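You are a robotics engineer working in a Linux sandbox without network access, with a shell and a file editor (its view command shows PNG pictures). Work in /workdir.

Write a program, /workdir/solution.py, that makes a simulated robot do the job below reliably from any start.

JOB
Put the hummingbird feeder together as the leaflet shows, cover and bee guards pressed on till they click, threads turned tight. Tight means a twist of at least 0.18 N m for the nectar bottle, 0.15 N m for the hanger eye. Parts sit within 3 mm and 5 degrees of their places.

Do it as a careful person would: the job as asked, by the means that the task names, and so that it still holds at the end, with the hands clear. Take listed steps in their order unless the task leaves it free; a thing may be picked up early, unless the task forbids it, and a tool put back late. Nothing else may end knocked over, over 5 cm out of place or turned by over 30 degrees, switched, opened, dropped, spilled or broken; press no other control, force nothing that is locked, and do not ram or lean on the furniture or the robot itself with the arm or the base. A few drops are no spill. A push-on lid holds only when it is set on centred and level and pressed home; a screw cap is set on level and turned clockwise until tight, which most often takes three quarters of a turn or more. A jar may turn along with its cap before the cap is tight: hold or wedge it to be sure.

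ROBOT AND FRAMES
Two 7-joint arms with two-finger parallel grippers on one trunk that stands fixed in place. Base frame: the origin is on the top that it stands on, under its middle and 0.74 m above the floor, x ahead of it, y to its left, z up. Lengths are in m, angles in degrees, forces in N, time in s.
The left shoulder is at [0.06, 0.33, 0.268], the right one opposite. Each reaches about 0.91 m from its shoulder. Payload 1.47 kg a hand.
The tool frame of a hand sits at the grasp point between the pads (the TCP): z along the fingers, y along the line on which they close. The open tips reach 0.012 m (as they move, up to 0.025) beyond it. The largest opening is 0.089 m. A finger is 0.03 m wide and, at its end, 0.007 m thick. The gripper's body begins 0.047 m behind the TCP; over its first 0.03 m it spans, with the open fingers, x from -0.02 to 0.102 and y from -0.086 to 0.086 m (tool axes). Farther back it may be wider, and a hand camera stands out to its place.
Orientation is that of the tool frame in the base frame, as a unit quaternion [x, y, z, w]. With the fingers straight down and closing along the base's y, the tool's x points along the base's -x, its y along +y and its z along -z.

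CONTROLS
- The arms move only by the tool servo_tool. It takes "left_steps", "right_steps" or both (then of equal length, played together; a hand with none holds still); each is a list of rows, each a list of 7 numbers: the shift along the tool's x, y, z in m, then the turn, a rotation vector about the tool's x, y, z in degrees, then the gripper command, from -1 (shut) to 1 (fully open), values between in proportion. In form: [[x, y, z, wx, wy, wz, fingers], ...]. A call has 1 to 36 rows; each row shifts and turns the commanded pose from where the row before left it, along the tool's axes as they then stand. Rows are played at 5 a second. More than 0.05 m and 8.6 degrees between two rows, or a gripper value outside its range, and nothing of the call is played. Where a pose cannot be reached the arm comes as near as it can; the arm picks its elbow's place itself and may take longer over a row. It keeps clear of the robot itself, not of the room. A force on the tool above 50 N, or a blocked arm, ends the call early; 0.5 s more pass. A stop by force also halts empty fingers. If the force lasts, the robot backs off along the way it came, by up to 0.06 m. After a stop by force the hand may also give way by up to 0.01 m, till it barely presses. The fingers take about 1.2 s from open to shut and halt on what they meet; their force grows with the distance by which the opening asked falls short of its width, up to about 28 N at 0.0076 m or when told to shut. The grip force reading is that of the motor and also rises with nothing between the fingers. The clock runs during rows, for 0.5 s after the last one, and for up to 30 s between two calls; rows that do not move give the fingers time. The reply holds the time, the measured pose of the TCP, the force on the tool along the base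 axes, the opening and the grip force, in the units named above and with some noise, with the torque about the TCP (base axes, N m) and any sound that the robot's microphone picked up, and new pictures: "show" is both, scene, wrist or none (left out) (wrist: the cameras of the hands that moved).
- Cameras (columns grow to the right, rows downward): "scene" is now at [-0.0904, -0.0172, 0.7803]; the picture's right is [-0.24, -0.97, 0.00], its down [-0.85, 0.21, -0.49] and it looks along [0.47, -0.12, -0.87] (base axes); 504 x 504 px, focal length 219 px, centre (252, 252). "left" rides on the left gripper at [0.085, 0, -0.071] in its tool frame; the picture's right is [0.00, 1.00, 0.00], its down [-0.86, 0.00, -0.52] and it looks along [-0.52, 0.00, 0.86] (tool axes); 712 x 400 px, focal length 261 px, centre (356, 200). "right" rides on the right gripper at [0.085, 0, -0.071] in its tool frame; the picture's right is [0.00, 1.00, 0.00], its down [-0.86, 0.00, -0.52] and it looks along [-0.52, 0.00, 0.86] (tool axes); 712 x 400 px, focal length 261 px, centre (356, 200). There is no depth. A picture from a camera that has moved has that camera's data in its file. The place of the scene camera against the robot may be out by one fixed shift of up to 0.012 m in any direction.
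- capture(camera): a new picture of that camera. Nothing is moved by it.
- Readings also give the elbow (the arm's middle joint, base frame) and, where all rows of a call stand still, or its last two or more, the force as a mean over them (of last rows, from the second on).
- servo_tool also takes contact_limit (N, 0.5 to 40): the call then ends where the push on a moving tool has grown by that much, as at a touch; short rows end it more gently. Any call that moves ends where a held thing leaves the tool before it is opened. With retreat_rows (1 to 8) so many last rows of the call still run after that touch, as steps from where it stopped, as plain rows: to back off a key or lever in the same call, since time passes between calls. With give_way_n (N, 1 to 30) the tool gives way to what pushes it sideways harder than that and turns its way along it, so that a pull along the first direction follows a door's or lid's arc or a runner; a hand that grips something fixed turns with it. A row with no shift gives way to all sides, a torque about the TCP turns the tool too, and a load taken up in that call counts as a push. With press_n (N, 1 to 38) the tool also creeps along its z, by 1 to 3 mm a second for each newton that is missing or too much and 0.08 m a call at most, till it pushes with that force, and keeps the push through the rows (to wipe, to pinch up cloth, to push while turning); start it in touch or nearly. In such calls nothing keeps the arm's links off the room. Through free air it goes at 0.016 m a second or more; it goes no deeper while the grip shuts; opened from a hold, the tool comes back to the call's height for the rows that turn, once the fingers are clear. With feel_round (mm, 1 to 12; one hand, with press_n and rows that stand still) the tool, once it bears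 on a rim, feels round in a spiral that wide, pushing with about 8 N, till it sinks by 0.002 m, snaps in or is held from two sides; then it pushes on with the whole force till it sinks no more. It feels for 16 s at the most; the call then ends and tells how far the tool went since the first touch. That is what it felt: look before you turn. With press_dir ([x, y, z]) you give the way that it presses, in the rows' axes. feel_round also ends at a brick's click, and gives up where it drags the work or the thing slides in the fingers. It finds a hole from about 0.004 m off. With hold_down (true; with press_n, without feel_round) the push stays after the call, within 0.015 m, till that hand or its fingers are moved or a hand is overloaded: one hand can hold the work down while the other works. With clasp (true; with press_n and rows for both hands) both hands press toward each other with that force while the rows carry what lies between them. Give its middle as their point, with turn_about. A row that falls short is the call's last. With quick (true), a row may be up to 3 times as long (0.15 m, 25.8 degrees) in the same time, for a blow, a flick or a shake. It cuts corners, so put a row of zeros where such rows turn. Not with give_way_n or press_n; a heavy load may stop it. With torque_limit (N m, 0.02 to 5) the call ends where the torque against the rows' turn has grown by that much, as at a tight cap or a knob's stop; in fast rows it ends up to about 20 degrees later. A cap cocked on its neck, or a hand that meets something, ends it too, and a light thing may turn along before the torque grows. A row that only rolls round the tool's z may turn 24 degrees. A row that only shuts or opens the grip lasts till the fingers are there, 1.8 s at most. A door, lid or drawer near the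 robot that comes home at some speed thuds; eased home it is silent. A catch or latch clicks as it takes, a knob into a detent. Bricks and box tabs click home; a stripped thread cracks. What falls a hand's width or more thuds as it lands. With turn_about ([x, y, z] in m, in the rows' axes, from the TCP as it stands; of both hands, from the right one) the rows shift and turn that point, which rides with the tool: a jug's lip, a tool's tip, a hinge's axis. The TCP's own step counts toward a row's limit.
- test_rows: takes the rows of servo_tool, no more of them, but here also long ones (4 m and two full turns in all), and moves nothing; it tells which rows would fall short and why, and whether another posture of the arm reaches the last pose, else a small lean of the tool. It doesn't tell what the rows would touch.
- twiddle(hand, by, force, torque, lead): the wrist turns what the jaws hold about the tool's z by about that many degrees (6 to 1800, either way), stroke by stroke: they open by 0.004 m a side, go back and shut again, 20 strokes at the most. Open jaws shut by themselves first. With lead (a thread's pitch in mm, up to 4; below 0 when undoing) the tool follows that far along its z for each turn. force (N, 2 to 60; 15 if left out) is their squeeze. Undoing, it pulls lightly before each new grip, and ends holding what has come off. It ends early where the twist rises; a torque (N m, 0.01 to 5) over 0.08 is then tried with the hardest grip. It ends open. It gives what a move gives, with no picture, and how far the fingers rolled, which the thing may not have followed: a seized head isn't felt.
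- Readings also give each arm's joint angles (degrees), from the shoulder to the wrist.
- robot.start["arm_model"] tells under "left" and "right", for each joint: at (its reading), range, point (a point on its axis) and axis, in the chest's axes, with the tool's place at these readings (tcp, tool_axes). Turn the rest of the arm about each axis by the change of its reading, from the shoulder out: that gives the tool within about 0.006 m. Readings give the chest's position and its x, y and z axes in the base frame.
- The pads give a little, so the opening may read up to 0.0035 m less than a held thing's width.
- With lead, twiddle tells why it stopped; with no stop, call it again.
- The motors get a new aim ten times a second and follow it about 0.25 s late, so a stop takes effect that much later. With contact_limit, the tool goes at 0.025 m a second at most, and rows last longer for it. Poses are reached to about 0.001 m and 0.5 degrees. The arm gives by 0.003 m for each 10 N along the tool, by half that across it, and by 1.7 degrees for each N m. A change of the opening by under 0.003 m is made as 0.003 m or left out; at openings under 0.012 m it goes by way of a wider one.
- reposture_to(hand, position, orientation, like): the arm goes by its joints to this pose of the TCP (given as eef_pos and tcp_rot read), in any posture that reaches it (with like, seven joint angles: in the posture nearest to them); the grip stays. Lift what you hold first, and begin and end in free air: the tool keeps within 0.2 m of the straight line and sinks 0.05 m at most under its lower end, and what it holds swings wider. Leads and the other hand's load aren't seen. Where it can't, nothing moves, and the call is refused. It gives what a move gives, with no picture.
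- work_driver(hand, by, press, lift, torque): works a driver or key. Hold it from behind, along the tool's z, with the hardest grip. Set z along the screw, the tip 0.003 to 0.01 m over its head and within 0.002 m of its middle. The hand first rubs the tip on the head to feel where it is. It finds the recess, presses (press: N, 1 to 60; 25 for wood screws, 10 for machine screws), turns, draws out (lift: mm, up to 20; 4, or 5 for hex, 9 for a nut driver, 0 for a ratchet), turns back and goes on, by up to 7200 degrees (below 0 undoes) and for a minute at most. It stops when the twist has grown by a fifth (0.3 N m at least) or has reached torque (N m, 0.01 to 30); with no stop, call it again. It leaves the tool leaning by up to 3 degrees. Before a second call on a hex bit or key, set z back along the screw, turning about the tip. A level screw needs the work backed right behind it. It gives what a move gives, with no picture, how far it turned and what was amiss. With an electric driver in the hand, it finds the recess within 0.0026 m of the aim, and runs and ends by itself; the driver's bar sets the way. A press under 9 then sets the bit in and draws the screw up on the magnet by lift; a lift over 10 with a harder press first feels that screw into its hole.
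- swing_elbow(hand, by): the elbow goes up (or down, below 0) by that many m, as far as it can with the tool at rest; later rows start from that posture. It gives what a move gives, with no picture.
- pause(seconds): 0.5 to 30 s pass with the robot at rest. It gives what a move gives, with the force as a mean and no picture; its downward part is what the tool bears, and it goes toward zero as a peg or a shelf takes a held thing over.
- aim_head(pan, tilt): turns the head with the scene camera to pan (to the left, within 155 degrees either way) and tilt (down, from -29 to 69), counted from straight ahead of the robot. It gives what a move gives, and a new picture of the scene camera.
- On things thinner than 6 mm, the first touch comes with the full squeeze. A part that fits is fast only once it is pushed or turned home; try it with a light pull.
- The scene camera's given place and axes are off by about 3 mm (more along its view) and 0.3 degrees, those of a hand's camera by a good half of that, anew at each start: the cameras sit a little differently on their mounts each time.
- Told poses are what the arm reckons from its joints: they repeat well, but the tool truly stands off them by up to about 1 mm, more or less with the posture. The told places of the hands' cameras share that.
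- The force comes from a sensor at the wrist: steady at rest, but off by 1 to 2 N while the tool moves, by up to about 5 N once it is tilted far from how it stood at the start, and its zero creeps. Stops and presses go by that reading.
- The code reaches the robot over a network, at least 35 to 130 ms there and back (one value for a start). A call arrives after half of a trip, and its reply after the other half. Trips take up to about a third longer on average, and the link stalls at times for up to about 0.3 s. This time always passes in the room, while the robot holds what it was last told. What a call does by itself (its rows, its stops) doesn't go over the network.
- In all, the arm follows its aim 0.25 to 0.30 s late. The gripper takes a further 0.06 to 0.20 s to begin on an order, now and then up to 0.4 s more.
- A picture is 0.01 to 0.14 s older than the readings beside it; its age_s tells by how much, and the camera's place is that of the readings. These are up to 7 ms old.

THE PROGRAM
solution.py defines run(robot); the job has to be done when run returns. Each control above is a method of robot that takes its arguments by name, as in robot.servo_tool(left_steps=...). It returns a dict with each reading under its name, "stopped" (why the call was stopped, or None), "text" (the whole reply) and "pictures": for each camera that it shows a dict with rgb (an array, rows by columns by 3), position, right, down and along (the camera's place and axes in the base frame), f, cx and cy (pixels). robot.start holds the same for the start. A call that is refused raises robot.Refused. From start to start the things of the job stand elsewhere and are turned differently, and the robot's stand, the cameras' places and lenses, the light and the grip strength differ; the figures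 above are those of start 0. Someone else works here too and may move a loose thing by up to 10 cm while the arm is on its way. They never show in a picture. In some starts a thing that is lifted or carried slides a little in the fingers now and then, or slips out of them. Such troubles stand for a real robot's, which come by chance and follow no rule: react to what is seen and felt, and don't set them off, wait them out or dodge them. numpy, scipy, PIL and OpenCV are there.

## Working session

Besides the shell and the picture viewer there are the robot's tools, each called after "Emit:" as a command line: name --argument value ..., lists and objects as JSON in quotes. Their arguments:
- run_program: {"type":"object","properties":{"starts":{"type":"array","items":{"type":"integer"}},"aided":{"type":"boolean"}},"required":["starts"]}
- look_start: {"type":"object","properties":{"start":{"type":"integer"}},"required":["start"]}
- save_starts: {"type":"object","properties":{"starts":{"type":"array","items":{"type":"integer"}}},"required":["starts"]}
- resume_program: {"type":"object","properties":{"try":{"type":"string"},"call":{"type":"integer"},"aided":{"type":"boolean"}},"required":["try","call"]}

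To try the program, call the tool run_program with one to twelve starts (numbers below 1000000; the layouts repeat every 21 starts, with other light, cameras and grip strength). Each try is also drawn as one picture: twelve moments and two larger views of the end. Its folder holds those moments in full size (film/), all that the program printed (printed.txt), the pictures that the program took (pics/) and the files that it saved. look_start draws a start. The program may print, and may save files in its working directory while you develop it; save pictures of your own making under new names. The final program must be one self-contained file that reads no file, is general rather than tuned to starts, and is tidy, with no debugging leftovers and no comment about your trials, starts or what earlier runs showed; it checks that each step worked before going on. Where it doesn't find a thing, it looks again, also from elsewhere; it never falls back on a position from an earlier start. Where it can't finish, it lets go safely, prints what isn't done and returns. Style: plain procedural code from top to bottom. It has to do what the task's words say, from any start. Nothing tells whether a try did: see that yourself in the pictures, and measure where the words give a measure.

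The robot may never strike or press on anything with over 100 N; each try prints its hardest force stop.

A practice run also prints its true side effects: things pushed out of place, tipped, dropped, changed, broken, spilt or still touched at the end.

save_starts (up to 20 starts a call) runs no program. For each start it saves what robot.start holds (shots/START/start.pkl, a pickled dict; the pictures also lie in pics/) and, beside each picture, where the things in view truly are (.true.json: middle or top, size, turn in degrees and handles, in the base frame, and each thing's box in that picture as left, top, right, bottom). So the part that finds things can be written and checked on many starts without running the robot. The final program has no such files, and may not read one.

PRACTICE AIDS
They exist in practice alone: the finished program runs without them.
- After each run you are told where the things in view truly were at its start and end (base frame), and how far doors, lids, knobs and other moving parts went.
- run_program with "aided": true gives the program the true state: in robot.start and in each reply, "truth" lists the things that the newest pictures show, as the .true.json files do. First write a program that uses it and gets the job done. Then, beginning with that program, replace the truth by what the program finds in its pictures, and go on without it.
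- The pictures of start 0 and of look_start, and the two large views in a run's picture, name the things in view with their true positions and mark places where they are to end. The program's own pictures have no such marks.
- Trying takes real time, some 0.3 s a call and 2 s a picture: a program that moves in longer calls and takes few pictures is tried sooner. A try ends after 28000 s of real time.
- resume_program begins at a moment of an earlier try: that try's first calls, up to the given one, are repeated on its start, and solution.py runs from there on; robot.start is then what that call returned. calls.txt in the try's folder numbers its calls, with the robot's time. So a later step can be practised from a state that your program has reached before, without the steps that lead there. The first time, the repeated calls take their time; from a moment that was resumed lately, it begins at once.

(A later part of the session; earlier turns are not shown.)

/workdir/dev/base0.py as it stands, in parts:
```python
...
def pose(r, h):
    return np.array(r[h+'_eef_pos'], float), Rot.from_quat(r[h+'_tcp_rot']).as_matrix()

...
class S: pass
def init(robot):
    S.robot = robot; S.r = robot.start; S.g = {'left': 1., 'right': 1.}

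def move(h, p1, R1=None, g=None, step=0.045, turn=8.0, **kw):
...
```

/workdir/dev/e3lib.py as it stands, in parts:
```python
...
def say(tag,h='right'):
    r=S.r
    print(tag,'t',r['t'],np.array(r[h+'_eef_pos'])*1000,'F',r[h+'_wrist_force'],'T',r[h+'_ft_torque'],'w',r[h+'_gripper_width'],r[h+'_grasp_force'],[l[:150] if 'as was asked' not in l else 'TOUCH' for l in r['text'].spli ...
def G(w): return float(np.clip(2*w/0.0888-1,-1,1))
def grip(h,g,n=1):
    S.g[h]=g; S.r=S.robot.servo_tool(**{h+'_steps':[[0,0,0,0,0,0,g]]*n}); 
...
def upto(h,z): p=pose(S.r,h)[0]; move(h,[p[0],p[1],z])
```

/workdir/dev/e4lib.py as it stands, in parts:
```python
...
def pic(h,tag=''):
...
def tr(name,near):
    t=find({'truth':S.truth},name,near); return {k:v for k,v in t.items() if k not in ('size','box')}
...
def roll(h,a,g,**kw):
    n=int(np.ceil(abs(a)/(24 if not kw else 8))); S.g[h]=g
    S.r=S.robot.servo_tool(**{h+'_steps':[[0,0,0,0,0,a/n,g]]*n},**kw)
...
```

```bash
cd /workdir/dev; cat e7.py; echo ------; cat e6.py; echo -----; cat fing.py meas.py ortho.py mont.py; tail -15 ../runs/011_start14/calls.txt
```

```text
def run(robot):
    init(robot); h='right'; S.g[h]=-1
    S.r=robot.servo_tool(right_steps=[[0,0,-0.004,0,0,0,-1]]); say('unload'); S.r=robot.servo_tool(right_steps=[[0,0,-0.002,0,0,0,-1]]); say('unload')
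    grip(h,1); say('open'); upto(h,0.26); calib(h)
    B=np.array([0.4112,-0.2022,0])
    for yaw in (180,90):
        rep(h,B+Z(0.225),down(yaw)); pic(h,'stud'); move(h,B+Z(0.225)-0.05*U(yaw)); pic(h,'stud')
    M=np.array([0.685,-0.165,0]); move(h,B+Z(0.24)); rep(h,M+Z(0.24),down(180)); move(h,M+Z(0.08),g=G(0.066)); pic(h,'moat'); M=np.array(tr('moat',M)['centre'])*[1,1,0]
    move(h,M+Z(0.025)); grip(h,-1); say('moat'); pic(h,'moat'); upto(h,0.24); move(h,B+Z(0.24)); pic(h,'moat'); print(tr('bottle',B),tr('moat',B))
    move(h,B+Z(0.218)); fine(h,B+Z(0.218)); move(h,B+Z(0.19),contact_limit=2.5); say('moat down'); pic(h,'moat'); print(tr('bottle',B),tr('moat',B))
    grip(h,G(0.066)); upto(h,0.26); pic(h,'moat'); print(tr('bottle',B),tr('moat',B))
    u=U(-67); base=np.array([0.493,0.065,0.011])-0.0275*u
    R=tilted(u,57); p=base+0.0185*u-Z(0.007)-R@[-0.015,0,0.025]
    move(h,[0.48,0.03,0.26]); rep(h,p+Z(0.1),R); grip(h,G(0.04)); pic(h,'eye')
    move(h,p); grip(h,-1); say('eye'); pic(h,'eye'); move(h,p+Z(0.06)); pic(h,'eye'); print(tr('eye',p))
    E=Rot.from_rotvec(np.cross(u,Z(1))*np.pi/2).as_matrix(); Y=Rot.from_euler('z',100,degrees=True).as_matrix()
    spot=np.array([0.33,0.0,0]); R2=Y@E@R; p2=spot+Y@E@(p-base)
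    move(h,p2+Z(0.04),R2); say('over'); pic(h,'eye'); print(tr('eye',spot))
    move(h,p2-Z(0.004),contact_limit=2.5); say('stood'); pic(h,'eye'); print(tr('eye',spot))
    grip(h,G(0.045)); move(h,pose(S.r,h)[0]-0.06*R2[:,2]); pic(h,'eye'); print(tr('eye',spot))
    upto(h,0.12); R=down(33+90); rep(h,spot+Z(0.12),R); move(h,spot+Z(0.09)); c=pic(h,'eyetop'); t=tr('eye',spot); print(t)
    spot=np.array(t['centre'])*[1,1,0]
    move(h,spot+Z(0.039)); grip(h,-1); say('top grip'); pic(h,'eyetop'); upto(h,0.25); move(h,B+Z(0.25)); pic(h,'eyetop'); print(tr('eye',B),tr('bottle',B))
    move(h,B+Z(0.232)); fine(h,B+Z(0.232)); move(h,B+Z(0.21),contact_limit=2.5); say('on stud'); pic(h,'eye'); print(tr('eye',B),tr('bottle',B))
------
def roll(h,a,g,**kw):
    n=int(np.ceil(abs(a)/(24 if not kw else 8))); S.g[h]=g
    S.r=S.robot.servo_tool(**{h+'_steps':[[0,0,0,0,0,a/n,g]]*n},**kw)
def run(robot):
    init(robot); h='right'; S.g[h]=-1
    for stroke in range(3):
        grip(h,G(0.062)); roll(h,-330,G(0.062)); say('back'); grip(h,-1); say('grip')
        done=False
        for k in range(8):
            S.r=robot.servo_tool(right_steps=[[0,0,0,0,0,8,-1]]*5,press_n=12,torque_limit=0.08); say('turn %d'%k)
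            if S.r['stopped']: done=True; break
        if done: break
    pic(h,'bo'); print(tr('bottle',(0.4,-0.2)),tr('cover',(0.4,-0.2)))
    for k in range(14):
        S.r=robot.servo_tool(right_steps=[[0,0,0,0,0,3,-1]]+[[0,0,0,0,0,0,-1]]*3,press_n=18); say('fine %d'%k); print(S.r['right_joint angles'][6])
        if abs(S.r['right_ft_torque'][2])>0.45: break
    pic(h,'bo'); print(tr('bottle',(0.4,-0.2)),tr('cover',(0.4,-0.2)))
-----
import sys; sys.path.insert(0,'dev')
from meas import *
NOM=dict(position=np.array([0.085,0,-0.071]),right=np.array([0,1.,0]),down=np.array([-0.85627,0,-0.51653]),along=np.array([-0.51653,0,0.85627]),f=261.2,cx=356,cy=200)
# g: pad y, pad tip z, pad back x, finger top x, finger tip z, finger outer y, 
G0=np.array([44.6,12.0,-14.5,15.0,11.7,52.0, 0,0])
def edges(g):
    py,pz,bx,tx,tz,oy,s1,s2=g
    segs=[((11,py,pz),(-11,py,pz),12),((bx,py,8),(bx+s1,py,-21),14),((tx,51,tz),(tx,47.5,tz),5),((tx,oy,9),(tx,oy+s2,-3),8)]
    A,T=[],[]
    for sy in (1,-1):
        for a,b,n in segs:
            a,b=np.array(a)*[1,sy,1]/1000,np.array(b)*[1,sy,1]/1000
            if sy<0: a,b=b,a
            A.append(np.linspace(a,b,n)); T.append(np.tile(b-a,(n,1)))
    return np.vstack(A),np.vstack(T)
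def normals(cam,A,T):
    u=proj(cam,A); t=proj(cam,A+T*0.01)-u; t/=np.linalg.norm(t,axis=1)[:,None]
    return u,np.column_stack([-t[:,1],t[:,0]])
def measure(rgb,cam,g,w):
    A,T=edges(g); u,n=normals(cam,A,T)
    k=len(u)//2; flip=np.ones(len(u)); flip[26:39]=-1; flip[k+26:]=-1
    gray=rgb.astype(np.float32).mean(2)
    s=np.arange(-w,w+0.01,0.25); n=n*flip[:,None]
    tt=np.column_stack([n[:,1],-n[:,0]]); prof=0
    for d in (-1,0,1):
        X=(u[:,None]+d*tt[:,None]+s[None,:,None]*n[:,None]-0.5).astype(np.float32)
        prof=prof+cv2.remap(gray,X[...,0],X[...,1],cv2.INTER_CUBIC)/3
    d=ndi.gaussian_filter1d(prof,2.5,axis=1,order=1); i=np.clip(d.argmax(1),1,len(s)-2); r=np.arange(len(u))
    a,b,c=d[r,i-1],d[r,i],d[r,i+1]; off=s[i]+0.25*np.clip(0.5*(a-c)/(a-2*b+c-1e-9),-1,1)
    return u+off[:,None]*n,n,b>1.0
def res(e,g,m):
    A,T=edges(g); u,n0=normals(adj(NOM,e[:6]),A,T); n0*=np.sign((n0*m[1]).sum(1))[:,None]
    return np.r_[(((m[0]-u)*n0).sum(1)-e[6])*m[2],e[:3]/0.0017*0.15,e[3:6]/0.002*0.15,e[6]/0.3*0.15]
def fit(rgb,g,e=None):
    ws=(10,5,3) if e is None else (3,)
    e=np.zeros(7) if e is None else e
    for w in ws:
        m=measure(rgb,adj(NOM,e[:6]),g,w)
        e=least_squares(res,e,args=(g,m),loss='cauchy',f_scale=0.3 if w<6 else 1.5,x_scale=[1e-3]*6+[1]).x
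    return e,m
if __name__=='__main__':
    ims=[loadpic(f'shots/{s}/pics/000_{h}')['rgb'] for s in range(40) for h in ('left','right')]
    g=G0.copy(); E=[None]*80
    for it in range(4):
        F=[fit(im,g,e) for im,e in zip(ims,E)]; E=[f[0] for f in F]
        # Gauss-Newton on g with the per-picture parameters eliminated
        H=np.eye(8)*0.05; b=0.05*(G0-g)
        for e,m in F:
            r=res(e,g,m); w=1/np.sqrt(1+(r/0.3)**2); w[-7:]=1
            Je=np.column_stack([(res(e+np.eye(7)[k]*1e-6,g,m)-r)/1e-6 for k in range(7)])*w[:,None]
            Jg=np.column_stack([(res(e,g+np.eye(8)[k]*1e-3,m)-r)/1e-3 for k in range(8)])*w[:,None]
            Pj=Jg-Je@np.linalg.lstsq(Je,Jg,rcond=None)[0]; H+=Pj.T@Pj; b-=Pj.T@(r*w)
        g=g+np.linalg.solve(H,b); EE=np.array(E)
        print(g,'rms',np.median([np.median(np.abs(res(e,g,m)[:-7])) for e,m in F]),'mean',EE.mean(0)*1000,'sd',EE.std(0)*1000)
    np.save('tmp/g.npy',g)
    print(np.array(E)[:6]*1000)
    for n in ['004','022','029','046','051','070']: print(fit(loadpic(D+n+'_left')['rgb'],g)[0]*1000)
    import pickle
    K=[]
    for s in range(40):
        st=pickle.load(open(f'shots/{s}/start.pkl','rb'))
        for h in ('left','right'):
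            p=st['pictures'][h]; R=Rot.from_quat(st[h+'_tcp_rot']).as_matrix(); K.append(R.T@(np.array(p['position'])-st[h+'_eef_pos'])*1000)
    K=np.array(K); print(K.mean(0),K.std(0),K[28]); 
    A=np.array([NOM['right'],NOM['down'],NOM['along']]).T
    X=np.array(E)[:,:3]@A.T*1000; print(np.corrcoef(X.T,K.T)[:3,3:], X.std(0))
import sys; sys.path.insert(0,'dev')
from ortho import *; from mont import *
from scipy.optimize import least_squares
from scipy.spatial.transform import Rotation as Rot
from scipy import ndimage as ndi
np.set_printoptions(precision=2,suppress=True,linewidth=150)
D='runs/005_start14/pics/'
def adj(c,e):
    A=np.array([c['right'],c['down'],c['along']]).T
    A2=A@Rot.from_rotvec(e[3:6]).as_matrix()
    d=dict(c); d.update(position=c['position']+A@e[:3],right=A2[:,0],down=A2[:,1],along=A2[:,2]); 
    if len(e)>6: d['f']=c['f']*(1+e[6])
    return d
def dot(c,P,rad,lim=42):
    res=0.0001; half=0.008
    o=ortho(c,P[0]-half,P[0]+half,P[1]-half,P[1]+half,res,P[2]).astype(np.float32)
    g=o[...,0]-o[...,2]
    inner=ndi.gaussian_filter(g,rad/res*0.35)
    ring=np.min([ndi.shift(inner,1.7*rad/res*np.array([np.cos(a),np.sin(a)]),order=1) for a in np.arange(8)*np.pi/4],0)
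    L=ring-inner
    n=L.shape[0]; yy,xx=np.mgrid[:n,:L.shape[1]]
    L[np.hypot(yy-n/2,xx-n/2)>lim]=-1e9
    i,j=np.unravel_index(L.argmax(),L.shape)
    w=np.clip(inner[i,j]+0.6*L[i,j]-g,0,None)*(np.hypot(yy-i,xx-j)<1.6*rad/res)
    i,j=(w*yy).sum()/w.sum(),(w*xx).sum()/w.sum()
    return proj(c,[P[0]+half-i*res,P[1]+half-j*res,P[2]])
if __name__=='__main__':
    obs=[]; pts=[]
    for n in ['039','041','046','051']:
        c=loadpic(D+n+'_left'); obs.append((c,0,dot(c,[0.381-0.001,0.192+0.001,0.014],0.0012)))
    pts.append([0.381,0.192,0.014])
    a0=np.radians(23.8)
    for k in range(5):
        a=a0+k*2*np.pi/5; P=np.array([0.248+0.046*np.cos(a),-0.124+0.046*np.sin(a),0.035]); pts.append(P)
        for n in ['063','065','070','075']:
            c=loadpic(D+n+'_left'); uv=proj(c,P)
            if uv[1]>8: obs.append((c,k+1,dot(c,P,0.0018,55)))
    def f(x):
        P=x[6:].reshape(-1,3)
        return np.concatenate([proj(adj(c,x[:6]),P[k])-uv for c,k,uv in obs]+[x[:3]/0.002*0.3,x[3:6]/0.003*0.3,[(P[0,2]-0.014)/0.0003]])
    r=least_squares(f,np.r_[np.zeros(6),np.ravel(pts)],loss='soft_l1',f_scale=0.5,x_scale=0.001)
    print(r.x[:3]*1000,np.degrees(r.x[3:6])); P=r.x[6:].reshape(-1,3); print(P*1000); print(f(r.x)[:-7].reshape(-1,2).T)
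    ctr=P[1:].mean(0); print(ctr*1000,np.linalg.norm(P[1:]-ctr,axis=1)*1000,np.degrees(np.arctan2(*(P[1:]-ctr)[:,1::-1].T)))
    np.save('tmp/e14.npy',r.x)
import numpy as np, cv2, json, pickle
def loadpic(base):
    c=json.load(open(base+'.json')); c={k:(np.array(v) if isinstance(v,list) else v) for k,v in c.items()}
    c['rgb']=cv2.imread(base+'.png')[:,:,::-1].copy(); return c
def proj(c,P):
    d=np.asarray(P,float)-c['position']; z=d@np.array(c['along'])
    return np.stack([c['cx']+c['f']*(d@np.array(c['right']))/z, c['cy']+c['f']*(d@np.array(c['down']))/z],-1)
def ortho(c,x0,x1,y0,y1,res,z=0):
    xs=np.arange(x1,x0,-res); ys=np.arange(y1,y0,-res)
    X,Y=np.meshgrid(xs,ys,indexing='ij'); uv=proj(c,np.stack([X,Y,0*X+z],-1)).astype(np.float32)-0.5
    return cv2.remap(c['rgb'],uv[...,0],uv[...,1],cv2.INTER_CUBIC)
import sys, cv2, numpy as np, os
def mont(files, cols, out, crop=None, scale=1.0, label=True):
    ims=[]
    for f in files:
        im=cv2.imread(f) if isinstance(f,str) else f
        if crop: im=im[crop[1]:crop[3],crop[0]:crop[2]]
        im=cv2.resize(im,None,fx=scale,fy=scale,interpolation=cv2.INTER_CUBIC if scale>1 else cv2.INTER_AREA)
        if label and isinstance(f,str): cv2.putText(im,os.path.basename(f)[:-4],(3,14),0,0.45,(0,255,255),1)
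        ims.append(im)
    h=max(i.shape[0] for i in ims); w=max(i.shape[1] for i in ims); rows=-(-len(ims)//cols)
    M=np.zeros((h*rows,w*cols,3),np.uint8)
    for k,im in enumerate(ims): M[(k//cols)*h:(k//cols)*h+im.shape[0],(k%cols)*w:(k%cols)*w+im.shape[1]]=im
    cv2.imwrite(out,M)
165 215.3 s servo_tool
166 215.3 s capture
167 216.4 s servo_tool
168 218.0 s servo_tool
169 218.1 s capture
170 219.8 s servo_tool
171 222.2 s servo_tool
172 222.3 s capture
173 223.3 s servo_tool
174 224.1 s servo_tool
175 225.8 s servo_tool
176 226.6 s servo_tool
177 227.5 s servo_tool
178 229.0 s servo_tool
179 229.1 s capture
```

```bash
cd /workdir/dev; cat > e8.py <<'EOF'
def run(robot):
    init(robot); h='right'; S.g[h]=-1
    say('start'); print(S.r['right_joint angles'])
    done=False
    for stroke in range(6):
        q7=S.r['right_joint angles'][6]
        while q7<160 and not done:
            S.r=robot.servo_tool(right_steps=[[0,0,0,0,0,5,-1]]*3+[[0,0,0,0,0,0,-1]]*2,press_n=10); q7=S.r['right_joint angles'][6]
            say('turn q7=%.0f'%q7)
            if abs(S.r['right_ft_torque'][2])>0.1 or S.r['stopped']: done=True
        pic(h,'eye'); print(tr('eye',(0.4,-0.2)),tr('bottle',(0.4,-0.2)))
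        if done: break
        S.r=robot.servo_tool(right_steps=[[0,0,0,0,0,0,-1]]*4,press_n=1); say('unload')
        grip(h,G(0.045)); say('open'); roll(h,-180,G(0.045)); say('back'); grip(h,-1); say('grip')
    for k in range(14):
        S.r=robot.servo_tool(right_steps=[[0,0,0,0,0,2,-1]]+[[0,0,0,0,0,0,-1]]*3,press_n=15); say('fine %d q7=%.1f'%(k,S.r['right_joint angles'][6]))
        if abs(S.r['right_ft_torque'][2])>0.4: break
    pic(h,'eye'); print(tr('eye',(0.4,-0.2)),tr('bottle',(0.4,-0.2)),tr('cover',(0.4,-0.2)))
    S.r=robot.servo_tool(right_steps=[[0,0,0,0,0,0,-1]]*6,press_n=1); say('unload')
    grip(h,G(0.06)); say('open'); upto(h,0.3); pic(h,'eye'); print(tr('eye',(0.4,-0.2)),tr('bottle',(0.4,-0.2)),tr('cover',(0.4,-0.2)))
EOF
cat base0.py kin.py e3lib.py e4lib.py e8.py > ../solution.py
```

```text
(no output)
```

Emit:
resume_program --try "011_start14" --call 178 --aided true

```text
start 14: the program ran to its end; ended at 407 s after 119 calls; force stops 0; side effects: none; picture: runs/012_start14/film.png
truly, at the start (base frame, m): feeder basin middle [0.403, -0.203, 0.017], turned -141.0 degrees; perch ring middle [0.569, -0.3, 0.006], turned -44.0 degrees; feeder flower middle [0.63, -0.475, 0.004], turned -162.0 degrees; feeder flower middle [0.598, -0.121, 0.004], turned 19.0 degrees; feeder flower middle [0.461, -0.075, 0.004], turned -94.0 degrees; feeder flower middle [0.671, -0.416, 0.004], turned 112.0 degrees; feeder flower middle [0.707, -0.344, 0.004], turned -99.0 degrees; ant moat middle [0.685, -0.165, 0.007], turned 50.0 degrees; feeder cover middle [0.248, -0.124, 0.018], turned -139.0 degrees; bee guard middle [0.514, -0.163, 0.007], turned -121.0 degrees; bee guard middle [0.381, 0.192, 0.007], turned 22.0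 degrees; bee guard middle [0.656, -0.064, 0.007], turned -48.0 degrees; bee guard middle [0.299, 0.121, 0.007], turned -140.0 degrees; nectar bottle middle [0.171, 0.057, 0.026], turned 115.0 degrees; hanger eye middle [0.493, 0.064, 0.011], turned 23.0 degrees; leaflet middle [0.389, -0.526, 0.133], turned 135.0 degrees
truly, at the end (base frame, m): feeder basin middle [0.41, -0.203, 0.017], turned -167.0 degrees; perch ring middle [0.411, -0.203, 0.014], turned -69.0 degrees; feeder flower middle [0.598, -0.121, 0.004], turned 19.0 degrees; feeder flower middle [0.461, -0.075, 0.004], turned -94.0 degrees; feeder flower middle [0.671, -0.416, 0.004], turned 112.0 degrees; feeder flower middle [0.707, -0.344, 0.004], turned -99.0 degrees; ant moat middle [0.411, -0.203, 0.18], turned 45.0 degrees; feeder cover middle [0.41, -0.203, 0.041], turned -145.0 degrees; bee guard middle [0.514, -0.163, 0.007], turned -121.0 degrees; bee guard middle [0.236, 0.198, 0.007], turned -163.0 degrees; bee guard middle [0.381, 0.192, 0.007], turned 22.0 degrees; bee guard middle [0.656, -0.064, 0.007], turned -48.0 degrees; bee guard middle [0.299, 0.121, 0.007], turned -140.0 degrees; nectar bottle middle [0.41, -0.203, 0.113], turned -158.0 degrees; hanger eye middle [0.41, -0.203, 0.204], turned 88.0 degrees; leaflet middle [0.389, -0.526, 0.133], turned 135.0 degrees
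, 'foot_top_z': [0.177, 0.231]} {'name': 'nectar bottle', 'centre': [0.413, -0.201, 0.113], 'yaw': -156.0, 'tilt': 0, 'foot_top_z': [0.038, 0.189]}
fine 0 q7=102.7 t 384.1 [ 413.5 -200.9  210.4] F [-3.3, -0.6, 15.7] T [0.04, 0.11, 0.13] w 0.0213 28.0 []
fine 1 q7=104.1 t 385.5 [ 413.9 -201.2  210.3] F [-0.7, 0.8, 15.0] T [0.01, 0.02, 0.16] w 0.0213 28.0 []
fine 2 q7=106.4 t 387.0 [ 414.  -201.   210.1] F [-0.6, 1.3, 14.7] T [-0.05, 0.04, 0.18] w 0.0216 28.0 []
fine 3 q7=108.5 t 388.4 [ 413.9 -201.1  209.7] F [-0.7, -0.1, 14.8] T [0.05, -0.03, 0.11] w 0.0216 27.8 []
fine 4 q7=110.4 t 389.8 [ 413.9 -201.   209.7] F [-0.9, 0.5, 14.9] T [0.06, 0.04, 0.11] w 0.0216 28.1 []
fine 5 q7=112.2 t 391.3 [ 413.8 -201.   209.7] F [-0.6, 0.4, 14.7] T [0.08, 0.06, 0.15] w 0.0216 27.5 []
fine 6 q7=114.1 t 392.7 [ 413.8 -201.   209.6] F [-0.6, 0.4, 14.7] T [0.11, 0.09, 0.12] w 0.0216 28.2 []
fine 7 q7=116.0 t 394.1 [ 413.8 -201.   209.6] F [-0.7, 0.4, 14.8] T [0.13, 0.07, 0.12] w 0.0216 27.9 []
fine 8 q7=117.8 t 395.6 [ 413.9 -201.2  209.4] F [-0.5, 0.8, 14.9] T [-0.04, 0.11, 0.15] w 0.0216 28.1 []
fine 9 q7=119.7 t 397.0 [ 413.9 -201.1  209.4] F [-0.7, 0.5, 14.8] T [0.1, 0.09, 0.14] w 0.0216 27.9 []
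fine 10 q7=121.9 t 398.4 [ 413.9 -201.   209.4] F [-0.6, 0.0, 14.9] T [0.09, 0.07, 0.15] w 0.0216 27.7 []
fine 11 q7=123.4 t 399.9 [ 414.  -201.1  209.2] F [-0.4, 0.4, 14.6] T [0.05, -0.03, 0.14] w 0.0216 28.3 []
fine 12 q7=125.3 t 401.3 [ 414.  -201.2  208.8] F [-0.7, 0.0, 15.0] T [0.09, 0.03, 0.12] w 0.0216 27.6 []
fine 13 q7=127.2 t 402.8 [ 413.9 -201.2  208.5] F [-0.7, 0.8, 14.5] T [0.08, 0.04, 0.1] w 0.0221 28.1 []
{'name': 'hanger eye', 'centre': [0.414, -0.202, 0.204], 'yaw': 89.0, 'tilt': 0, 'foot_top_z': [0.177, 0.231]} {'name': 'nectar bottle', 'centre': [0.414, -0.202, 0.113], 'yaw': -158.0, 'tilt': 0, 'foot_top_z': [0.038, 0.189]} {'name': 'feeder cover', 'centre': [0.414, -0.201, 0.041], 'yaw': -144.0, 'tilt': 0, 'foot_top_z': [0.022, 0.059]}
unload t 404.7 [ 411.2 -202.3  208.6] F [-0.2, -0.2, 0.9] T [-0.01, -0.16, 0.03] w 0.0221 27.6 []
open t 406.1 [ 411.1 -202.3  208.4] F [-0.1, 0.1, 0.5] T [-0.02, -0.03, -0.01] w 0.0599 0.1 []
{'name': 'hanger eye', 'centre': [0.41, -0.203, 0.204], 'yaw': 88.0, 'tilt': 0, 'foot_top_z': [0.177, 0.231]} {'name': 'nectar bottle', 'centre': [0.41, -0.203, 0.113], 'yaw': -158.0, 'tilt': 0, 'foot_top_z': [0.038, 0.189]} {'name': 'feeder cover', 'centre': [0.41, -0.203, 0.041], 'yaw': -145.0, 'tilt': 0, 'foot_top_z': [0.023, 0.059]}
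```

```bash
cd /workdir; cut -c1-220 runs/012_start14/printed.txt
```

```text
start t 228.2 [ 411.4 -201.7  219.4] F [0.6, 0.3, 0.5] T [-0.01, -0.04, 0.0] w 0.0221 28.4 ['TOUCH']
[28.2, -18.1, -7.6, 136.7, -2.6, 61.1, -100.7]
turn q7=-86 t 229.8 [ 411.8 -201.4  219.3] F [-2.0, -1.3, 9.4] T [-0.08, 0.16, 0.02] w 0.0221 28.0 []
turn q7=-72 t 231.4 [ 411.8 -201.7  219.2] F [-1.3, 0.0, 9.1] T [-0.04, 0.18, 0.03] w 0.0221 27.5 []
turn q7=-58 t 233.1 [ 411.9 -201.6  219.2] F [-1.1, -0.1, 8.6] T [-0.03, 0.16, 0.02] w 0.0221 28.2 []
turn q7=-43 t 234.7 [ 412.2 -201.5  219.1] F [-1.7, -0.3, 8.7] T [-0.03, -0.06, 0.02] w 0.0221 28.3 []
turn q7=-29 t 236.3 [ 412.2 -201.6  219.1] F [-2.2, -0.4, 10.7] T [-0.07, 0.15, 0.01] w 0.0221 28.1 []
turn q7=-14 t 238.0 [ 412.3 -201.8  219. ] F [-1.9, 0.0, 9.1] T [0.0, 0.06, 0.02] w 0.0221 27.9 []
turn q7=0 t 239.6 [ 412.5 -201.8  218.9] F [-1.7, -1.2, 9.1] T [-0.07, 0.03, 0.02] w 0.0221 27.7 []
turn q7=15 t 241.2 [ 412.3 -201.8  218.9] F [-0.1, -1.9, 8.6] T [-0.11, -0.03, 0.01] w 0.0221 27.6 []
turn q7=29 t 242.9 [ 412.5 -201.9  218.8] F [-1.3, -2.1, 9.3] T [-0.04, 0.05, 0.02] w 0.0221 28.5 []
turn q7=44 t 244.5 [ 412.2 -202.   218.8] F [-0.3, -1.8, 9.0] T [-0.05, 0.12, 0.02] w 0.0221 28.1 []
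turn q7=58 t 246.2 [ 412.4 -202.3  218.7] F [-1.6, -1.8, 9.3] T [-0.1, -0.01, 0.02] w 0.0221 27.6 []
turn q7=72 t 247.8 [ 412.3 -202.5  218.6] F [-2.2, -1.6, 9.5] T [-0.04, -0.02, 0.03] w 0.0221 28.1 []
turn q7=87 t 249.4 [ 412.2 -202.5  218.6] F [-1.8, -1.7, 9.3] T [-0.02, -0.01, 0.02] w 0.0221 27.5 []
turn q7=101 t 251.1 [ 411.9 -202.4  218.5] F [-2.0, -1.8, 9.2] T [0.03, 0.14, 0.02] w 0.0221 27.7 []
turn q7=116 t 252.7 [ 411.6 -202.5  218.4] F [-1.0, -1.3, 7.3] T [-0.03, 0.08, 0.02] w 0.0221 28.2 []
turn q7=130 t 254.3 [ 411.7 -202.6  218.3] F [-1.7, -1.2, 9.4] T [-0.11, -0.01, 0.01] w 0.0221 28.2 []
turn q7=144 t 256.0 [ 411.6 -202.5  218.2] F [-1.7, -1.2, 9.3] T [-0.04, 0.0, 0.02] w 0.0221 28.2 []
turn q7=158 t 257.6 [ 411.8 -202.2  218.2] F [-3.2, -1.0, 9.9] T [-0.03, 0.02, 0.01] w 0.0221 27.8 []
turn q7=172 t 259.2 [ 411.8 -201.7  218.4] F [-0.9, -1.4, 9.3] T [0.02, 0.01, 0.01] w 0.0221 27.7 []
{'name': 'hanger eye', 'centre': [0.412, -0.202, 0.207], 'yaw': -162.0, 'tilt': 0, 'foot_top_z': [0.179, 0.234]} {'name': 'nectar bottle', 'centre': [0.412, -0.202, 0.113], 'yaw': -155.0, 'tilt': 0, 'foot_top_z': [0.038,
unload t 260.8 [ 410.9 -201.8  218.4] F [-0.2, -0.3, 0.8] T [0.03, 0.05, -0.01] w 0.0221 27.9 []
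open t 262.2 [ 410.9 -201.8  218.3] F [0.2, -0.2, 0.3] T [0.02, 0.03, -0.01] w 0.0448 0.0 []
back t 264.5 [ 411.1 -202.2  217.9] F [-0.1, -0.1, 0.4] T [0.01, -0.02, 0.0] w 0.0448 0.0 []
grip t 266.0 [ 411.2 -202.1  217.9] F [-0.2, 0.7, 0.6] T [-0.01, 0.0, 0.0] w 0.0221 28.3 []
turn q7=15 t 267.6 [ 412.  -201.7  217.8] F [-2.0, 0.0, 9.2] T [-0.04, 0.11, 0.02] w 0.0221 28.3 []
turn q7=29 t 269.2 [ 412.  -201.6  217.7] F [-2.8, 0.1, 10.6] T [-0.06, 0.1, 0.02] w 0.0221 28.3 []
turn q7=43 t 270.9 [ 412.2 -201.4  217.7] F [-2.3, -0.2, 10.9] T [-0.09, 0.06, 0.01] w 0.0221 27.5 []
turn q7=58 t 272.5 [ 412.1 -201.3  217.6] F [-1.5, 0.0, 8.9] T [-0.08, 0.17, 0.02] w 0.0221 27.5 []
turn q7=72 t 274.1 [ 412.1 -201.2  217.6] F [-1.5, 0.5, 8.7] T [-0.06, 0.18, 0.02] w 0.0221 28.6 []
turn q7=87 t 275.8 [ 412.4 -201.2  217.5] F [-2.4, 0.1, 10.9] T [-0.07, 0.17, 0.01] w 0.0221 28.2 []
turn q7=101 t 277.4 [ 412.2 -200.8  217.5] F [-1.4, 0.1, 8.7] T [0.01, 0.16, 0.02] w 0.0221 28.0 []
turn q7=115 t 279.1 [ 412.6 -200.9  217.4] F [-2.0, 0.1, 10.7] T [-0.06, 0.0, 0.02] w 0.0221 28.2 []
turn q7=130 t 280.7 [ 412.6 -200.9  217.4] F [-1.6, 0.6, 8.9] T [0.02, 0.18, 0.02] w 0.0221 28.2 []
turn q7=144 t 282.3 [ 412.8 -201.1  217.3] F [-2.6, 0.4, 11.1] T [0.03, 0.13, 0.02] w 0.0221 27.4 []
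turn q7=158 t 283.9 [ 412.8 -201.2  217.3] F [-1.8, 0.1, 10.8] T [0.03, 0.14, 0.01] w 0.0221 27.7 []
turn q7=172 t 285.6 [ 412.7 -201.3  217.2] F [-0.2, -0.1, 9.7] T [-0.13, -0.03, 0.02] w 0.0221 27.4 []
{'name': 'hanger eye', 'centre': [0.412, -0.202, 0.206], 'yaw': 18.0, 'tilt': 0, 'foot_top_z': [0.179, 0.233]} {'name': 'nectar bottle', 'centre': [0.412, -0.201, 0.113], 'yaw': -155.0, 'tilt': 0, 'foot_top_z': [0.038, 0
unload t 287.1 [ 411.4 -201.8  217.3] F [0.4, 1.1, 2.4] T [-0.03, -0.12, 0.01] w 0.0221 27.5 []
open t 288.3 [ 410.8 -202.2  216.2] F [0.3, -0.1, 0.0] T [0.02, 0.04, -0.01] w 0.0448 0.0 []
back t 290.6 [ 411.3 -202.2  216.3] F [0.0, -0.3, 0.4] T [0.04, 0.0, -0.01] w 0.0448 0.1 []
grip t 292.2 [ 411.2 -202.3  216.2] F [-0.4, 0.3, 0.6] T [0.03, -0.02, -0.01] w 0.0221 27.5 []
turn q7=14 t 293.9 [ 412.3 -201.7  216.2] F [-2.3, -0.5, 10.4] T [-0.1, 0.0, 0.02] w 0.0221 28.0 []
turn q7=29 t 295.5 [ 412.3 -201.7  216.2] F [-1.8, 0.3, 9.2] T [-0.11, 0.0, 0.01] w 0.0221 27.6 []
turn q7=44 t 297.1 [ 412.1 -201.7  216.1] F [-1.5, -0.1, 8.6] T [-0.05, 0.12, 0.02] w 0.0221 27.3 []
turn q7=58 t 298.8 [ 412.2 -201.7  216.1] F [-2.3, -0.4, 11.1] T [-0.02, 0.18, 0.02] w 0.0221 27.7 []
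turn q7=72 t 300.4 [ 412.1 -201.7  216. ] F [-2.4, 0.4, 11.2] T [-0.06, 0.21, 0.01] w 0.0221 28.0 []
turn q7=87 t 302.1 [ 412.2 -201.7  216. ] F [-2.0, -0.2, 10.9] T [-0.04, 0.24, 0.03] w 0.0221 27.8 []
turn q7=101 t 303.7 [ 412.1 -201.7  215.9] F [-2.1, 0.2, 11.2] T [-0.05, 0.25, 0.01] w 0.0221 27.7 []
turn q7=115 t 305.3 [ 412.  -201.8  215.9] F [-1.1, 0.3, 9.2] T [-0.03, 0.28, 0.01] w 0.0221 28.1 []
turn q7=130 t 306.9 [ 412.  -201.8  215.9] F [-1.9, 0.8, 9.4] T [0.0, 0.17, 0.01] w 0.0221 27.8 []
turn q7=144 t 308.6 [ 412.2 -201.8  215.8] F [-2.1, 0.1, 8.9] T [-0.02, -0.05, 0.01] w 0.0221 27.9 []
turn q7=158 t 310.2 [ 412.2 -201.8  215.8] F [-2.2, 0.6, 9.1] T [-0.14, -0.02, 0.0] w 0.0221 27.8 []
turn q7=172 t 311.9 [ 412.1 -201.7  215.7] F [-2.1, 0.6, 9.0] T [-0.11, -0.08, 0.01] w 0.0221 27.4 []
{'name': 'hanger eye', 'centre': [0.412, -0.202, 0.205], 'yaw': -161.0, 'tilt': 0, 'foot_top_z': [0.178, 0.233]} {'name': 'nectar bottle', 'centre': [0.412, -0.202, 0.113], 'yaw': -155.0, 'tilt': 0, 'foot_top_z': [0.038,
unload t 313.5 [ 411.2 -202.2  215.8] F [-0.1, 0.4, 1.0] T [-0.04, -0.12, 0.02] w 0.0221 27.9 []
open t 314.7 [ 411.2 -202.2  215.7] F [-0.3, -0.2, 0.4] T [0.0, -0.03, -0.01] w 0.0448 0.0 []
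back t 316.9 [ 411.3 -202.   215.5] F [0.3, 0.0, 0.3] T [-0.02, 0.04, 0.0] w 0.0448 0.1 []
grip t 318.6 [ 411.1 -202.   215.3] F [0.1, -0.4, 0.5] T [-0.01, 0.01, 0.0] w 0.0221 28.0 []
turn q7=14 t 320.2 [ 412.4 -201.5  215.2] F [-2.6, -0.4, 10.2] T [-0.16, -0.04, 0.02] w 0.0221 28.0 []
turn q7=29 t 321.9 [ 412.3 -201.5  215.1] F [-2.7, 0.0, 10.9] T [-0.11, 0.09, 0.01] w 0.0221 28.2 []
turn q7=44 t 323.5 [ 412.3 -201.5  215.1] F [-2.4, -0.4, 11.2] T [-0.07, 0.11, 0.02] w 0.0221 28.3 []
turn q7=58 t 325.1 [ 412.3 -201.5  215. ] F [-1.9, -0.3, 11.0] T [-0.08, 0.25, 0.01] w 0.0221 28.1 []
turn q7=72 t 326.8 [ 412.2 -201.5  215. ] F [-1.4, 0.1, 9.1] T [0.0, 0.19, 0.02] w 0.0221 28.0 []
turn q7=86 t 328.4 [ 412.3 -201.4  214.9] F [-2.4, -0.4, 11.1] T [-0.03, 0.18, 0.03] w 0.0221 27.9 []
turn q7=101 t 330.0 [ 412.4 -201.4  214.9] F [-2.1, -0.3, 10.7] T [0.0, 0.26, 0.01] w 0.0221 28.0 []
turn q7=115 t 331.7 [ 412.4 -201.4  214.8] F [-2.2, 0.0, 10.6] T [-0.03, 0.23, 0.02] w 0.0221 27.6 []
turn q7=129 t 333.3 [ 412.4 -201.5  214.8] F [-2.1, 0.4, 9.2] T [0.04, 0.16, 0.01] w 0.0221 27.8 []
turn q7=144 t 334.9 [ 412.5 -201.3  214.7] F [-2.9, -0.6, 11.7] T [0.17, 0.18, 0.01] w 0.0221 28.3 []
turn q7=158 t 336.6 [ 412.5 -201.5  214.7] F [-2.9, -0.3, 11.4] T [0.0, 0.17, 0.01] w 0.0221 28.0 []
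turn q7=172 t 338.2 [ 412.5 -201.4  214.7] F [-2.2, 0.0, 9.4] T [-0.07, -0.02, 0.02] w 0.0221 28.5 []
{'name': 'hanger eye', 'centre': [0.412, -0.201, 0.205], 'yaw': 19.0, 'tilt': 0, 'foot_top_z': [0.178, 0.232]} {'name': 'nectar bottle', 'centre': [0.412, -0.201, 0.113], 'yaw': -155.0, 'tilt': 0, 'foot_top_z': [0.038, 0
unload t 339.7 [ 411.2 -202.1  214.6] F [0.1, 0.7, 0.6] T [-0.03, -0.08, 0.02] w 0.0221 27.6 []
open t 341.2 [ 411.2 -202.1  214.5] F [0.1, -0.4, 0.2] T [0.05, 0.01, 0.0] w 0.0448 0.1 []
back t 343.4 [ 411.3 -202.3  214.2] F [-0.2, -0.3, 0.1] T [0.04, -0.04, -0.01] w 0.0448 0.1 []
grip t 344.8 [ 411.2 -201.9  214.3] F [-0.3, 0.4, 0.2] T [-0.01, -0.03, -0.01] w 0.0221 27.8 []
turn q7=15 t 346.5 [ 411.9 -201.3  214.2] F [-2.8, -0.4, 10.3] T [-0.04, 0.01, 0.02] w 0.0221 27.8 []
turn q7=29 t 348.1 [ 411.8 -201.4  214. ] F [-2.5, 0.3, 11.0] T [-0.07, 0.1, 0.02] w 0.0221 27.6 []
turn q7=43 t 349.7 [ 411.9 -201.5  213.9] F [-1.5, -0.1, 9.0] T [0.0, 0.08, 0.02] w 0.0221 28.0 []
turn q7=58 t 351.4 [ 411.8 -201.6  213.7] F [-2.0, 0.6, 9.0] T [-0.03, 0.09, 0.01] w 0.0221 27.6 []
turn q7=72 t 353.0 [ 411.8 -201.6  213.4] F [-2.7, 0.1, 11.1] T [0.01, 0.14, 0.02] w 0.0221 27.8 []
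turn q7=86 t 354.6 [ 412.  -201.7  213.2] F [-2.6, -0.1, 10.6] T [-0.01, 0.06, 0.02] w 0.0221 27.9 []
turn q7=100 t 356.3 [ 411.9 -201.7  213.1] F [-2.7, 0.2, 10.5] T [0.0, 0.03, 0.01] w 0.0221 27.7 []
turn q7=115 t 357.9 [ 411.8 -201.7  213. ] F [-2.3, 0.6, 9.2] T [0.02, 0.06, 0.01] w 0.0221 27.8 []
turn q7=129 t 359.6 [ 411.9 -201.7  212.8] F [-3.2, 1.0, 11.5] T [0.01, 0.15, 0.01] w 0.0221 27.7 []
turn q7=144 t 361.2 [ 412.  -201.6  212.7] F [-2.8, -0.3, 9.3] T [0.02, -0.05, 0.03] w 0.0221 28.0 []
turn q7=158 t 362.8 [ 412.  -201.6  212.5] F [-3.3, -0.2, 11.2] T [-0.02, 0.04, 0.01] w 0.0221 28.0 []
turn q7=172 t 364.4 [ 412.  -201.6  212.4] F [-4.0, 0.0, 11.4] T [0.02, -0.02, 0.0] w 0.0221 28.2 []
{'name': 'hanger eye', 'centre': [0.412, -0.202, 0.204], 'yaw': -160.0, 'tilt': 0, 'foot_top_z': [0.177, 0.231]} {'name': 'nectar bottle', 'centre': [0.412, -0.202, 0.113], 'yaw': -155.0, 'tilt': 0, 'foot_top_z': [0.038,
unload t 365.9 [ 411.2 -202.   212.4] F [-0.2, -0.1, 1.0] T [0.03, -0.06, -0.01] w 0.0221 28.1 []
open t 367.4 [ 411.2 -202.   212.4] F [0.0, -0.5, 0.7] T [0.07, 0.0, -0.01] w 0.0451 0.1 []
back t 369.7 [ 410.7 -201.8  212.3] F [0.1, 0.2, 0.4] T [-0.03, 0.01, -0.01] w 0.0451 0.0 []
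grip t 371.2 [ 411.2 -201.8  212.1] F [-0.3, -0.2, 0.4] T [0.04, -0.02, 0.0] w 0.0221 27.6 []
turn q7=14 t 372.8 [ 412.4 -201.2  212.1] F [-2.6, 0.0, 8.9] T [-0.05, -0.05, 0.02] w 0.0221 28.5 []
turn q7=29 t 374.4 [ 412.4 -201.1  212. ] F [-2.5, 0.1, 9.1] T [-0.04, -0.03, 0.02] w 0.0221 27.5 []
turn q7=43 t 376.1 [ 412.5 -201.   211.9] F [-2.2, 0.4, 8.8] T [-0.05, -0.01, 0.02] w 0.0221 27.8 []
turn q7=58 t 377.7 [ 412.5 -200.9  211.8] F [-3.0, 0.4, 11.3] T [-0.05, 0.14, 0.02] w 0.0221 27.7 []
turn q7=72 t 379.3 [ 412.7 -200.8  211.7] F [-2.7, 0.3, 10.7] T [0.01, 0.09, 0.04] w 0.0221 27.2 []
turn q7=87 t 381.0 [ 412.3 -201.1  210.6] F [-0.1, -0.2, 8.1] T [0.03, 0.03, 0.03] w 0.0216 27.8 []
turn q7=101 t 382.6 [ 412.6 -200.9  210.3] F [-0.5, 0.0, 9.8] T [-0.01, -0.02, 0.17] w 0.0213 28.1 []
{'name': 'hanger eye', 'centre': [0.413, -0.201, 0.204], 'yaw': 109.0, 'tilt': 0, 'foot_top_z': [0.177, 0.231]} {'name': 'nectar bottle', 'centre': [0.413, -0.201, 0.113], 'yaw': -156.0, 'tilt': 0, 'foot_top_z': [0.038, 
fine 0 q7=102.7 t 384.1 [ 413.5 -200.9  210.4] F [-3.3, -0.6, 15.7] T [0.04, 0.11, 0.13] w 0.0213 28.0 []
fine 1 q7=104.1 t 385.5 [ 413.9 -201.2  210.3] F [-0.7, 0.8, 15.0] T [0.01, 0.02, 0.16] w 0.0213 28.0 []
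fine 2 q7=106.4 t 387.0 [ 414.  -201.   210.1] F [-0.6, 1.3, 14.7] T [-0.05, 0.04, 0.18] w 0.0216 28.0 []
fine 3 q7=108.5 t 388.4 [ 413.9 -201.1  209.7] F [-0.7, -0.1, 14.8] T [0.05, -0.03, 0.11] w 0.0216 27.8 []
fine 4 q7=110.4 t 389.8 [ 413.9 -201.   209.7] F [-0.9, 0.5, 14.9] T [0.06, 0.04, 0.11] w 0.0216 28.1 []
fine 5 q7=112.2 t 391.3 [ 413.8 -201.   209.7] F [-0.6, 0.4, 14.7] T [0.08, 0.06, 0.15] w 0.0216 27.5 []
fine 6 q7=114.1 t 392.7 [ 413.8 -201.   209.6] F [-0.6, 0.4, 14.7] T [0.11, 0.09, 0.12] w 0.0216 28.2 []
fine 7 q7=116.0 t 394.1 [ 413.8 -201.   209.6] F [-0.7, 0.4, 14.8] T [0.13, 0.07, 0.12] w 0.0216 27.9 []
fine 8 q7=117.8 t 395.6 [ 413.9 -201.2  209.4] F [-0.5, 0.8, 14.9] T [-0.04, 0.11, 0.15] w 0.0216 28.1 []
fine 9 q7=119.7 t 397.0 [ 413.9 -201.1  209.4] F [-0.7, 0.5, 14.8] T [0.1, 0.09, 0.14] w 0.0216 27.9 []
fine 10 q7=121.9 t 398.4 [ 413.9 -201.   209.4] F [-0.6, 0.0, 14.9] T [0.09, 0.07, 0.15] w 0.0216 27.7 []
fine 11 q7=123.4 t 399.9 [ 414.  -201.1  209.2] F [-0.4, 0.4, 14.6] T [0.05, -0.03, 0.14] w 0.0216 28.3 []
fine 12 q7=125.3 t 401.3 [ 414.  -201.2  208.8] F [-0.7, 0.0, 15.0] T [0.09, 0.03, 0.12] w 0.0216 27.6 []
fine 13 q7=127.2 t 402.8 [ 413.9 -201.2  208.5] F [-0.7, 0.8, 14.5] T [0.08, 0.04, 0.1] w 0.0221 28.1 []
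{'name': 'hanger eye', 'centre': [0.414, -0.202, 0.204], 'yaw': 89.0, 'tilt': 0, 'foot_top_z': [0.177, 0.231]} {'name': 'nectar bottle', 'centre': [0.414, -0.202, 0.113], 'yaw': -158.0, 'tilt': 0, 'foot_top_z': [0.038, 0
unload t 404.7 [ 411.2 -202.3  208.6] F [-0.2, -0.2, 0.9] T [-0.01, -0.16, 0.03] w 0.0221 27.6 []
open t 406.1 [ 411.1 -202.3  208.4] F [-0.1, 0.1, 0.5] T [-0.02, -0.03, -0.01] w 0.0599 0.1 []
{'name': 'hanger eye', 'centre': [0.41, -0.203, 0.204], 'yaw': 88.0, 'tilt': 0, 'foot_top_z': [0.177, 0.231]} {'name': 'nectar bottle', 'centre': [0.41, -0.203, 0.113], 'yaw': -158.0, 'tilt': 0, 'foot_top_z': [0.038, 0.1
```

```bash
cd /workdir/dev
cat > e8.py <<'EOF'
def run(robot):
    init(robot); h='right'; S.g[h]=-1
    grip(h,G(0.04)); p,R=pose(S.r,h); move(h,[p[0],p[1],0.2375]); roll(h,-50,G(0.04)); roll(h,50,G(0.04)); grip(h,-1); say('ring grip'); pic(h,'eye'); print(tr('eye',(0.4,-0.2)))
    done=False
    for stroke in range(9):
        S.r=robot.servo_tool(right_steps=[[0,0,1e-3/30,0,0,12,-1]]*15,torque_limit=0.07,**({'press_n':4} if stroke==0 else {})); say('turn q7=%.0f'%S.r['right_joint angles'][6])
        pic(h,'eye'); print(tr('eye',(0.4,-0.2)),tr('bottle',(0.4,-0.2))['yaw'])
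        if S.r['stopped']: break
        grip(h,G(0.04)); roll(h,-180,G(0.04)); grip(h,-1); say('grip')
    for k in range(24):
        S.r=robot.servo_tool(right_steps=[[0,0,0,0,0,2,-1]]+[[0,0,0,0,0,0,-1]]*3,press_n=15 if k<14 else 28); say('fine %d q7=%.1f'%(k,S.r['right_joint angles'][6]))
        if k%3==0: pic(h,'eye'); print([tr(n,(0.4,-0.2))['yaw'] for n in ('eye','bottle','cover')])
        if abs(S.r['right_ft_torque'][2])>0.6: break
    pic(h,'eye'); print(tr('eye',(0.4,-0.2)),tr('bottle',(0.4,-0.2)),tr('cover',(0.4,-0.2)))
    S.r=robot.servo_tool(right_steps=[[0,0,0,0,0,0,-1]]*6,press_n=1); say('unload')
    grip(h,G(0.06)); say('open'); upto(h,0.3); pic(h,'eye'); print(tr('eye',(0.4,-0.2)),tr('bottle',(0.4,-0.2)),tr('cover',(0.4,-0.2)))
EOF
cat base0.py kin.py e3lib.py e4lib.py e8.py > ../solution.py
```

```text
(no output)
```

Emit:
resume_program --try "011_start14" --call 178 --aided true

```text
start 14: the program ran to its end; ended at 367 s after 88 calls; force stops 0; side effects: none; picture: runs/013_start14/film.png
truly, at the start (base frame, m): feeder basin middle [0.403, -0.203, 0.017], turned -141.0 degrees; perch ring middle [0.569, -0.3, 0.006], turned -44.0 degrees; feeder flower middle [0.63, -0.475, 0.004], turned -162.0 degrees; feeder flower middle [0.598, -0.121, 0.004], turned 19.0 degrees; feeder flower middle [0.461, -0.075, 0.004], turned -94.0 degrees; feeder flower middle [0.671, -0.416, 0.004], turned 112.0 degrees; feeder flower middle [0.707, -0.344, 0.004], turned -99.0 degrees; ant moat middle [0.685, -0.165, 0.007], turned 50.0 degrees; feeder cover middle [0.248, -0.124, 0.018], turned -139.0 degrees; bee guard middle [0.514, -0.163, 0.007], turned -121.0 degrees; bee guard middle [0.381, 0.192, 0.007], turned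 22.0 degrees; bee guard middle [0.656, -0.064, 0.007], turned -48.0 degrees; bee guard middle [0.299, 0.121, 0.007], turned -140.0 degrees; nectar bottle middle [0.171, 0.057, 0.026], turned 115.0 degrees; hanger eye middle [0.493, 0.064, 0.011], turned 23.0 degrees; leaflet middle [0.389, -0.526, 0.133], turned 135.0 degrees
truly, at the end (base frame, m): feeder basin middle [0.411, -0.202, 0.017], turned 2.0 degrees; perch ring middle [0.41, -0.201, 0.014], turned 109.0 degrees; feeder flower middle [0.63, -0.475, 0.004], turned -162.0 degrees; feeder flower middle [0.598, -0.121, 0.004], turned 19.0 degrees; feeder flower middle [0.461, -0.075, 0.004], turned -94.0 degrees; feeder flower middle [0.671, -0.416, 0.004], turned 112.0 degrees; feeder flower middle [0.707, -0.344, 0.004], turned -99.0 degrees; ant moat middle [0.41, -0.202, 0.18], turned -155.0 degrees; feeder cover middle [0.411, -0.202, 0.041], turned 14.0 degrees; bee guard middle [0.514, -0.163, 0.007], turned -121.0 degrees; bee guard middle [0.381, 0.192, 0.007], turned 22.0 degrees; bee guard middle [0.656, -0.064, 0.007], turned -48.0 degrees; bee guard middle [0.299, 0.121, 0.007], turned -140.0 degrees; nectar bottle middle [0.411, -0.202, 0.113], turned 1.0 degrees; hanger eye middle [0.411, -0.202, 0.204], turned -105.0 degrees; leaflet middle [0.389, -0.526, 0.133], turned 135.0 degrees
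 [-0.19, 0.04, 0.25] w 0.0048 26.7 []
[-76.0, 21.0, 35.0]
fine 10 q7=-80.7 t 343.0 [ 414.  -200.7  234.6] F [0.2, -0.5, 15.8] T [-0.13, 0.08, 0.24] w 0.0048 27.0 []
fine 11 q7=-78.8 t 344.5 [ 413.7 -200.6  234.6] F [-1.1, -0.4, 14.5] T [0.1, 0.11, 0.26] w 0.0048 26.4 []
fine 12 q7=-76.8 t 345.9 [ 414.1 -201.   234.6] F [1.0, -0.7, 14.2] T [-0.11, 0.06, 0.24] w 0.0048 26.7 []
[-82.0, 16.0, 30.0]
fine 13 q7=-74.8 t 347.4 [ 414.  -200.9  234.6] F [-2.2, -2.3, 17.0] T [-0.11, 0.09, 0.26] w 0.0048 26.7 []
fine 14 q7=-73.2 t 348.9 [ 414.6 -200.4  234.3] F [-6.1, -2.6, 28.2] T [-0.09, 0.28, 0.24] w 0.0048 26.5 []
fine 15 q7=-71.2 t 350.3 [ 415.2 -200.1  234.3] F [-2.9, -0.6, 27.5] T [-0.05, 0.18, 0.29] w 0.0048 26.7 []
[-88.0, 12.0, 26.0]
fine 16 q7=-69.4 t 351.8 [ 415.3 -200.   234.2] F [-4.4, -1.3, 28.8] T [0.04, 0.22, 0.31] w 0.0048 26.4 []
fine 17 q7=-67.3 t 353.2 [ 415.2 -199.9  234.1] F [-3.7, -1.2, 27.3] T [0.17, 0.23, 0.33] w 0.0053 26.6 []
fine 18 q7=-65.6 t 354.7 [ 415.3 -199.9  234. ] F [-3.4, -1.3, 27.3] T [0.03, 0.24, 0.31] w 0.0048 27.1 []
[-94.0, 9.0, 23.0]
fine 19 q7=-63.6 t 356.2 [ 415.3 -199.8  234. ] F [-3.0, -1.3, 27.2] T [0.02, 0.27, 0.32] w 0.0053 26.9 []
fine 20 q7=-62.0 t 357.6 [ 415.7 -199.8  233.9] F [-2.4, 0.3, 26.8] T [0.08, 0.2, 0.31] w 0.0048 26.6 []
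fine 21 q7=-60.0 t 359.0 [ 415.9 -199.6  233.8] F [-0.6, 0.2, 26.6] T [0.12, 0.19, 0.31] w 0.0048 26.4 []
[-100.0, 5.0, 19.0]
fine 22 q7=-58.2 t 360.5 [ 416.3 -199.8  233.6] F [-2.7, 0.9, 28.2] T [0.02, 0.2, 0.33] w 0.0048 26.0 []
fine 23 q7=-55.9 t 362.0 [ 415.9 -199.7  233.6] F [-1.2, 1.0, 27.6] T [0.13, 0.15, 0.33] w 0.0053 26.5 []
{'name': 'hanger eye', 'centre': [0.416, -0.199, 0.204], 'yaw': -104.0, 'tilt': 0, 'foot_top_z': [0.177, 0.231]} {'name': 'nectar bottle', 'centre': [0.416, -0.199, 0.113], 'yaw': 2.0, 'tilt': 0, 'foot_top_z': [0.038, 0.189]} {'name': 'feeder cover', 'centre': [0.416, -0.199, 0.041], 'yaw': 16.0, 'tilt': 0, 'foot_top_z': [0.022, 0.059]}
unload t 363.9 [ 411.4 -202.   233.7] F [1.2, -0.4, 2.9] T [0.34, -0.12, -0.09] w 0.0048 26.1 []
open t 365.5 [ 410.5 -202.3  233.3] F [-0.1, -0.1, 0.3] T [0.0, -0.01, -0.01] w 0.0596 0.0 []
{'name': 'hanger eye', 'centre': [0.411, -0.202, 0.204], 'yaw': -105.0, 'tilt': 0, 'foot_top_z': [0.177, 0.231]} {'name': 'nectar bottle', 'centre': [0.411, -0.202, 0.113], 'yaw': 1.0, 'tilt': 0, 'foot_top_z': [0.038, 0.189]} {'name': 'feeder cover', 'centre': [0.411, -0.202, 0.041], 'yaw': 14.0, 'tilt': 0, 'foot_top_z': [0.023, 0.059]}
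```

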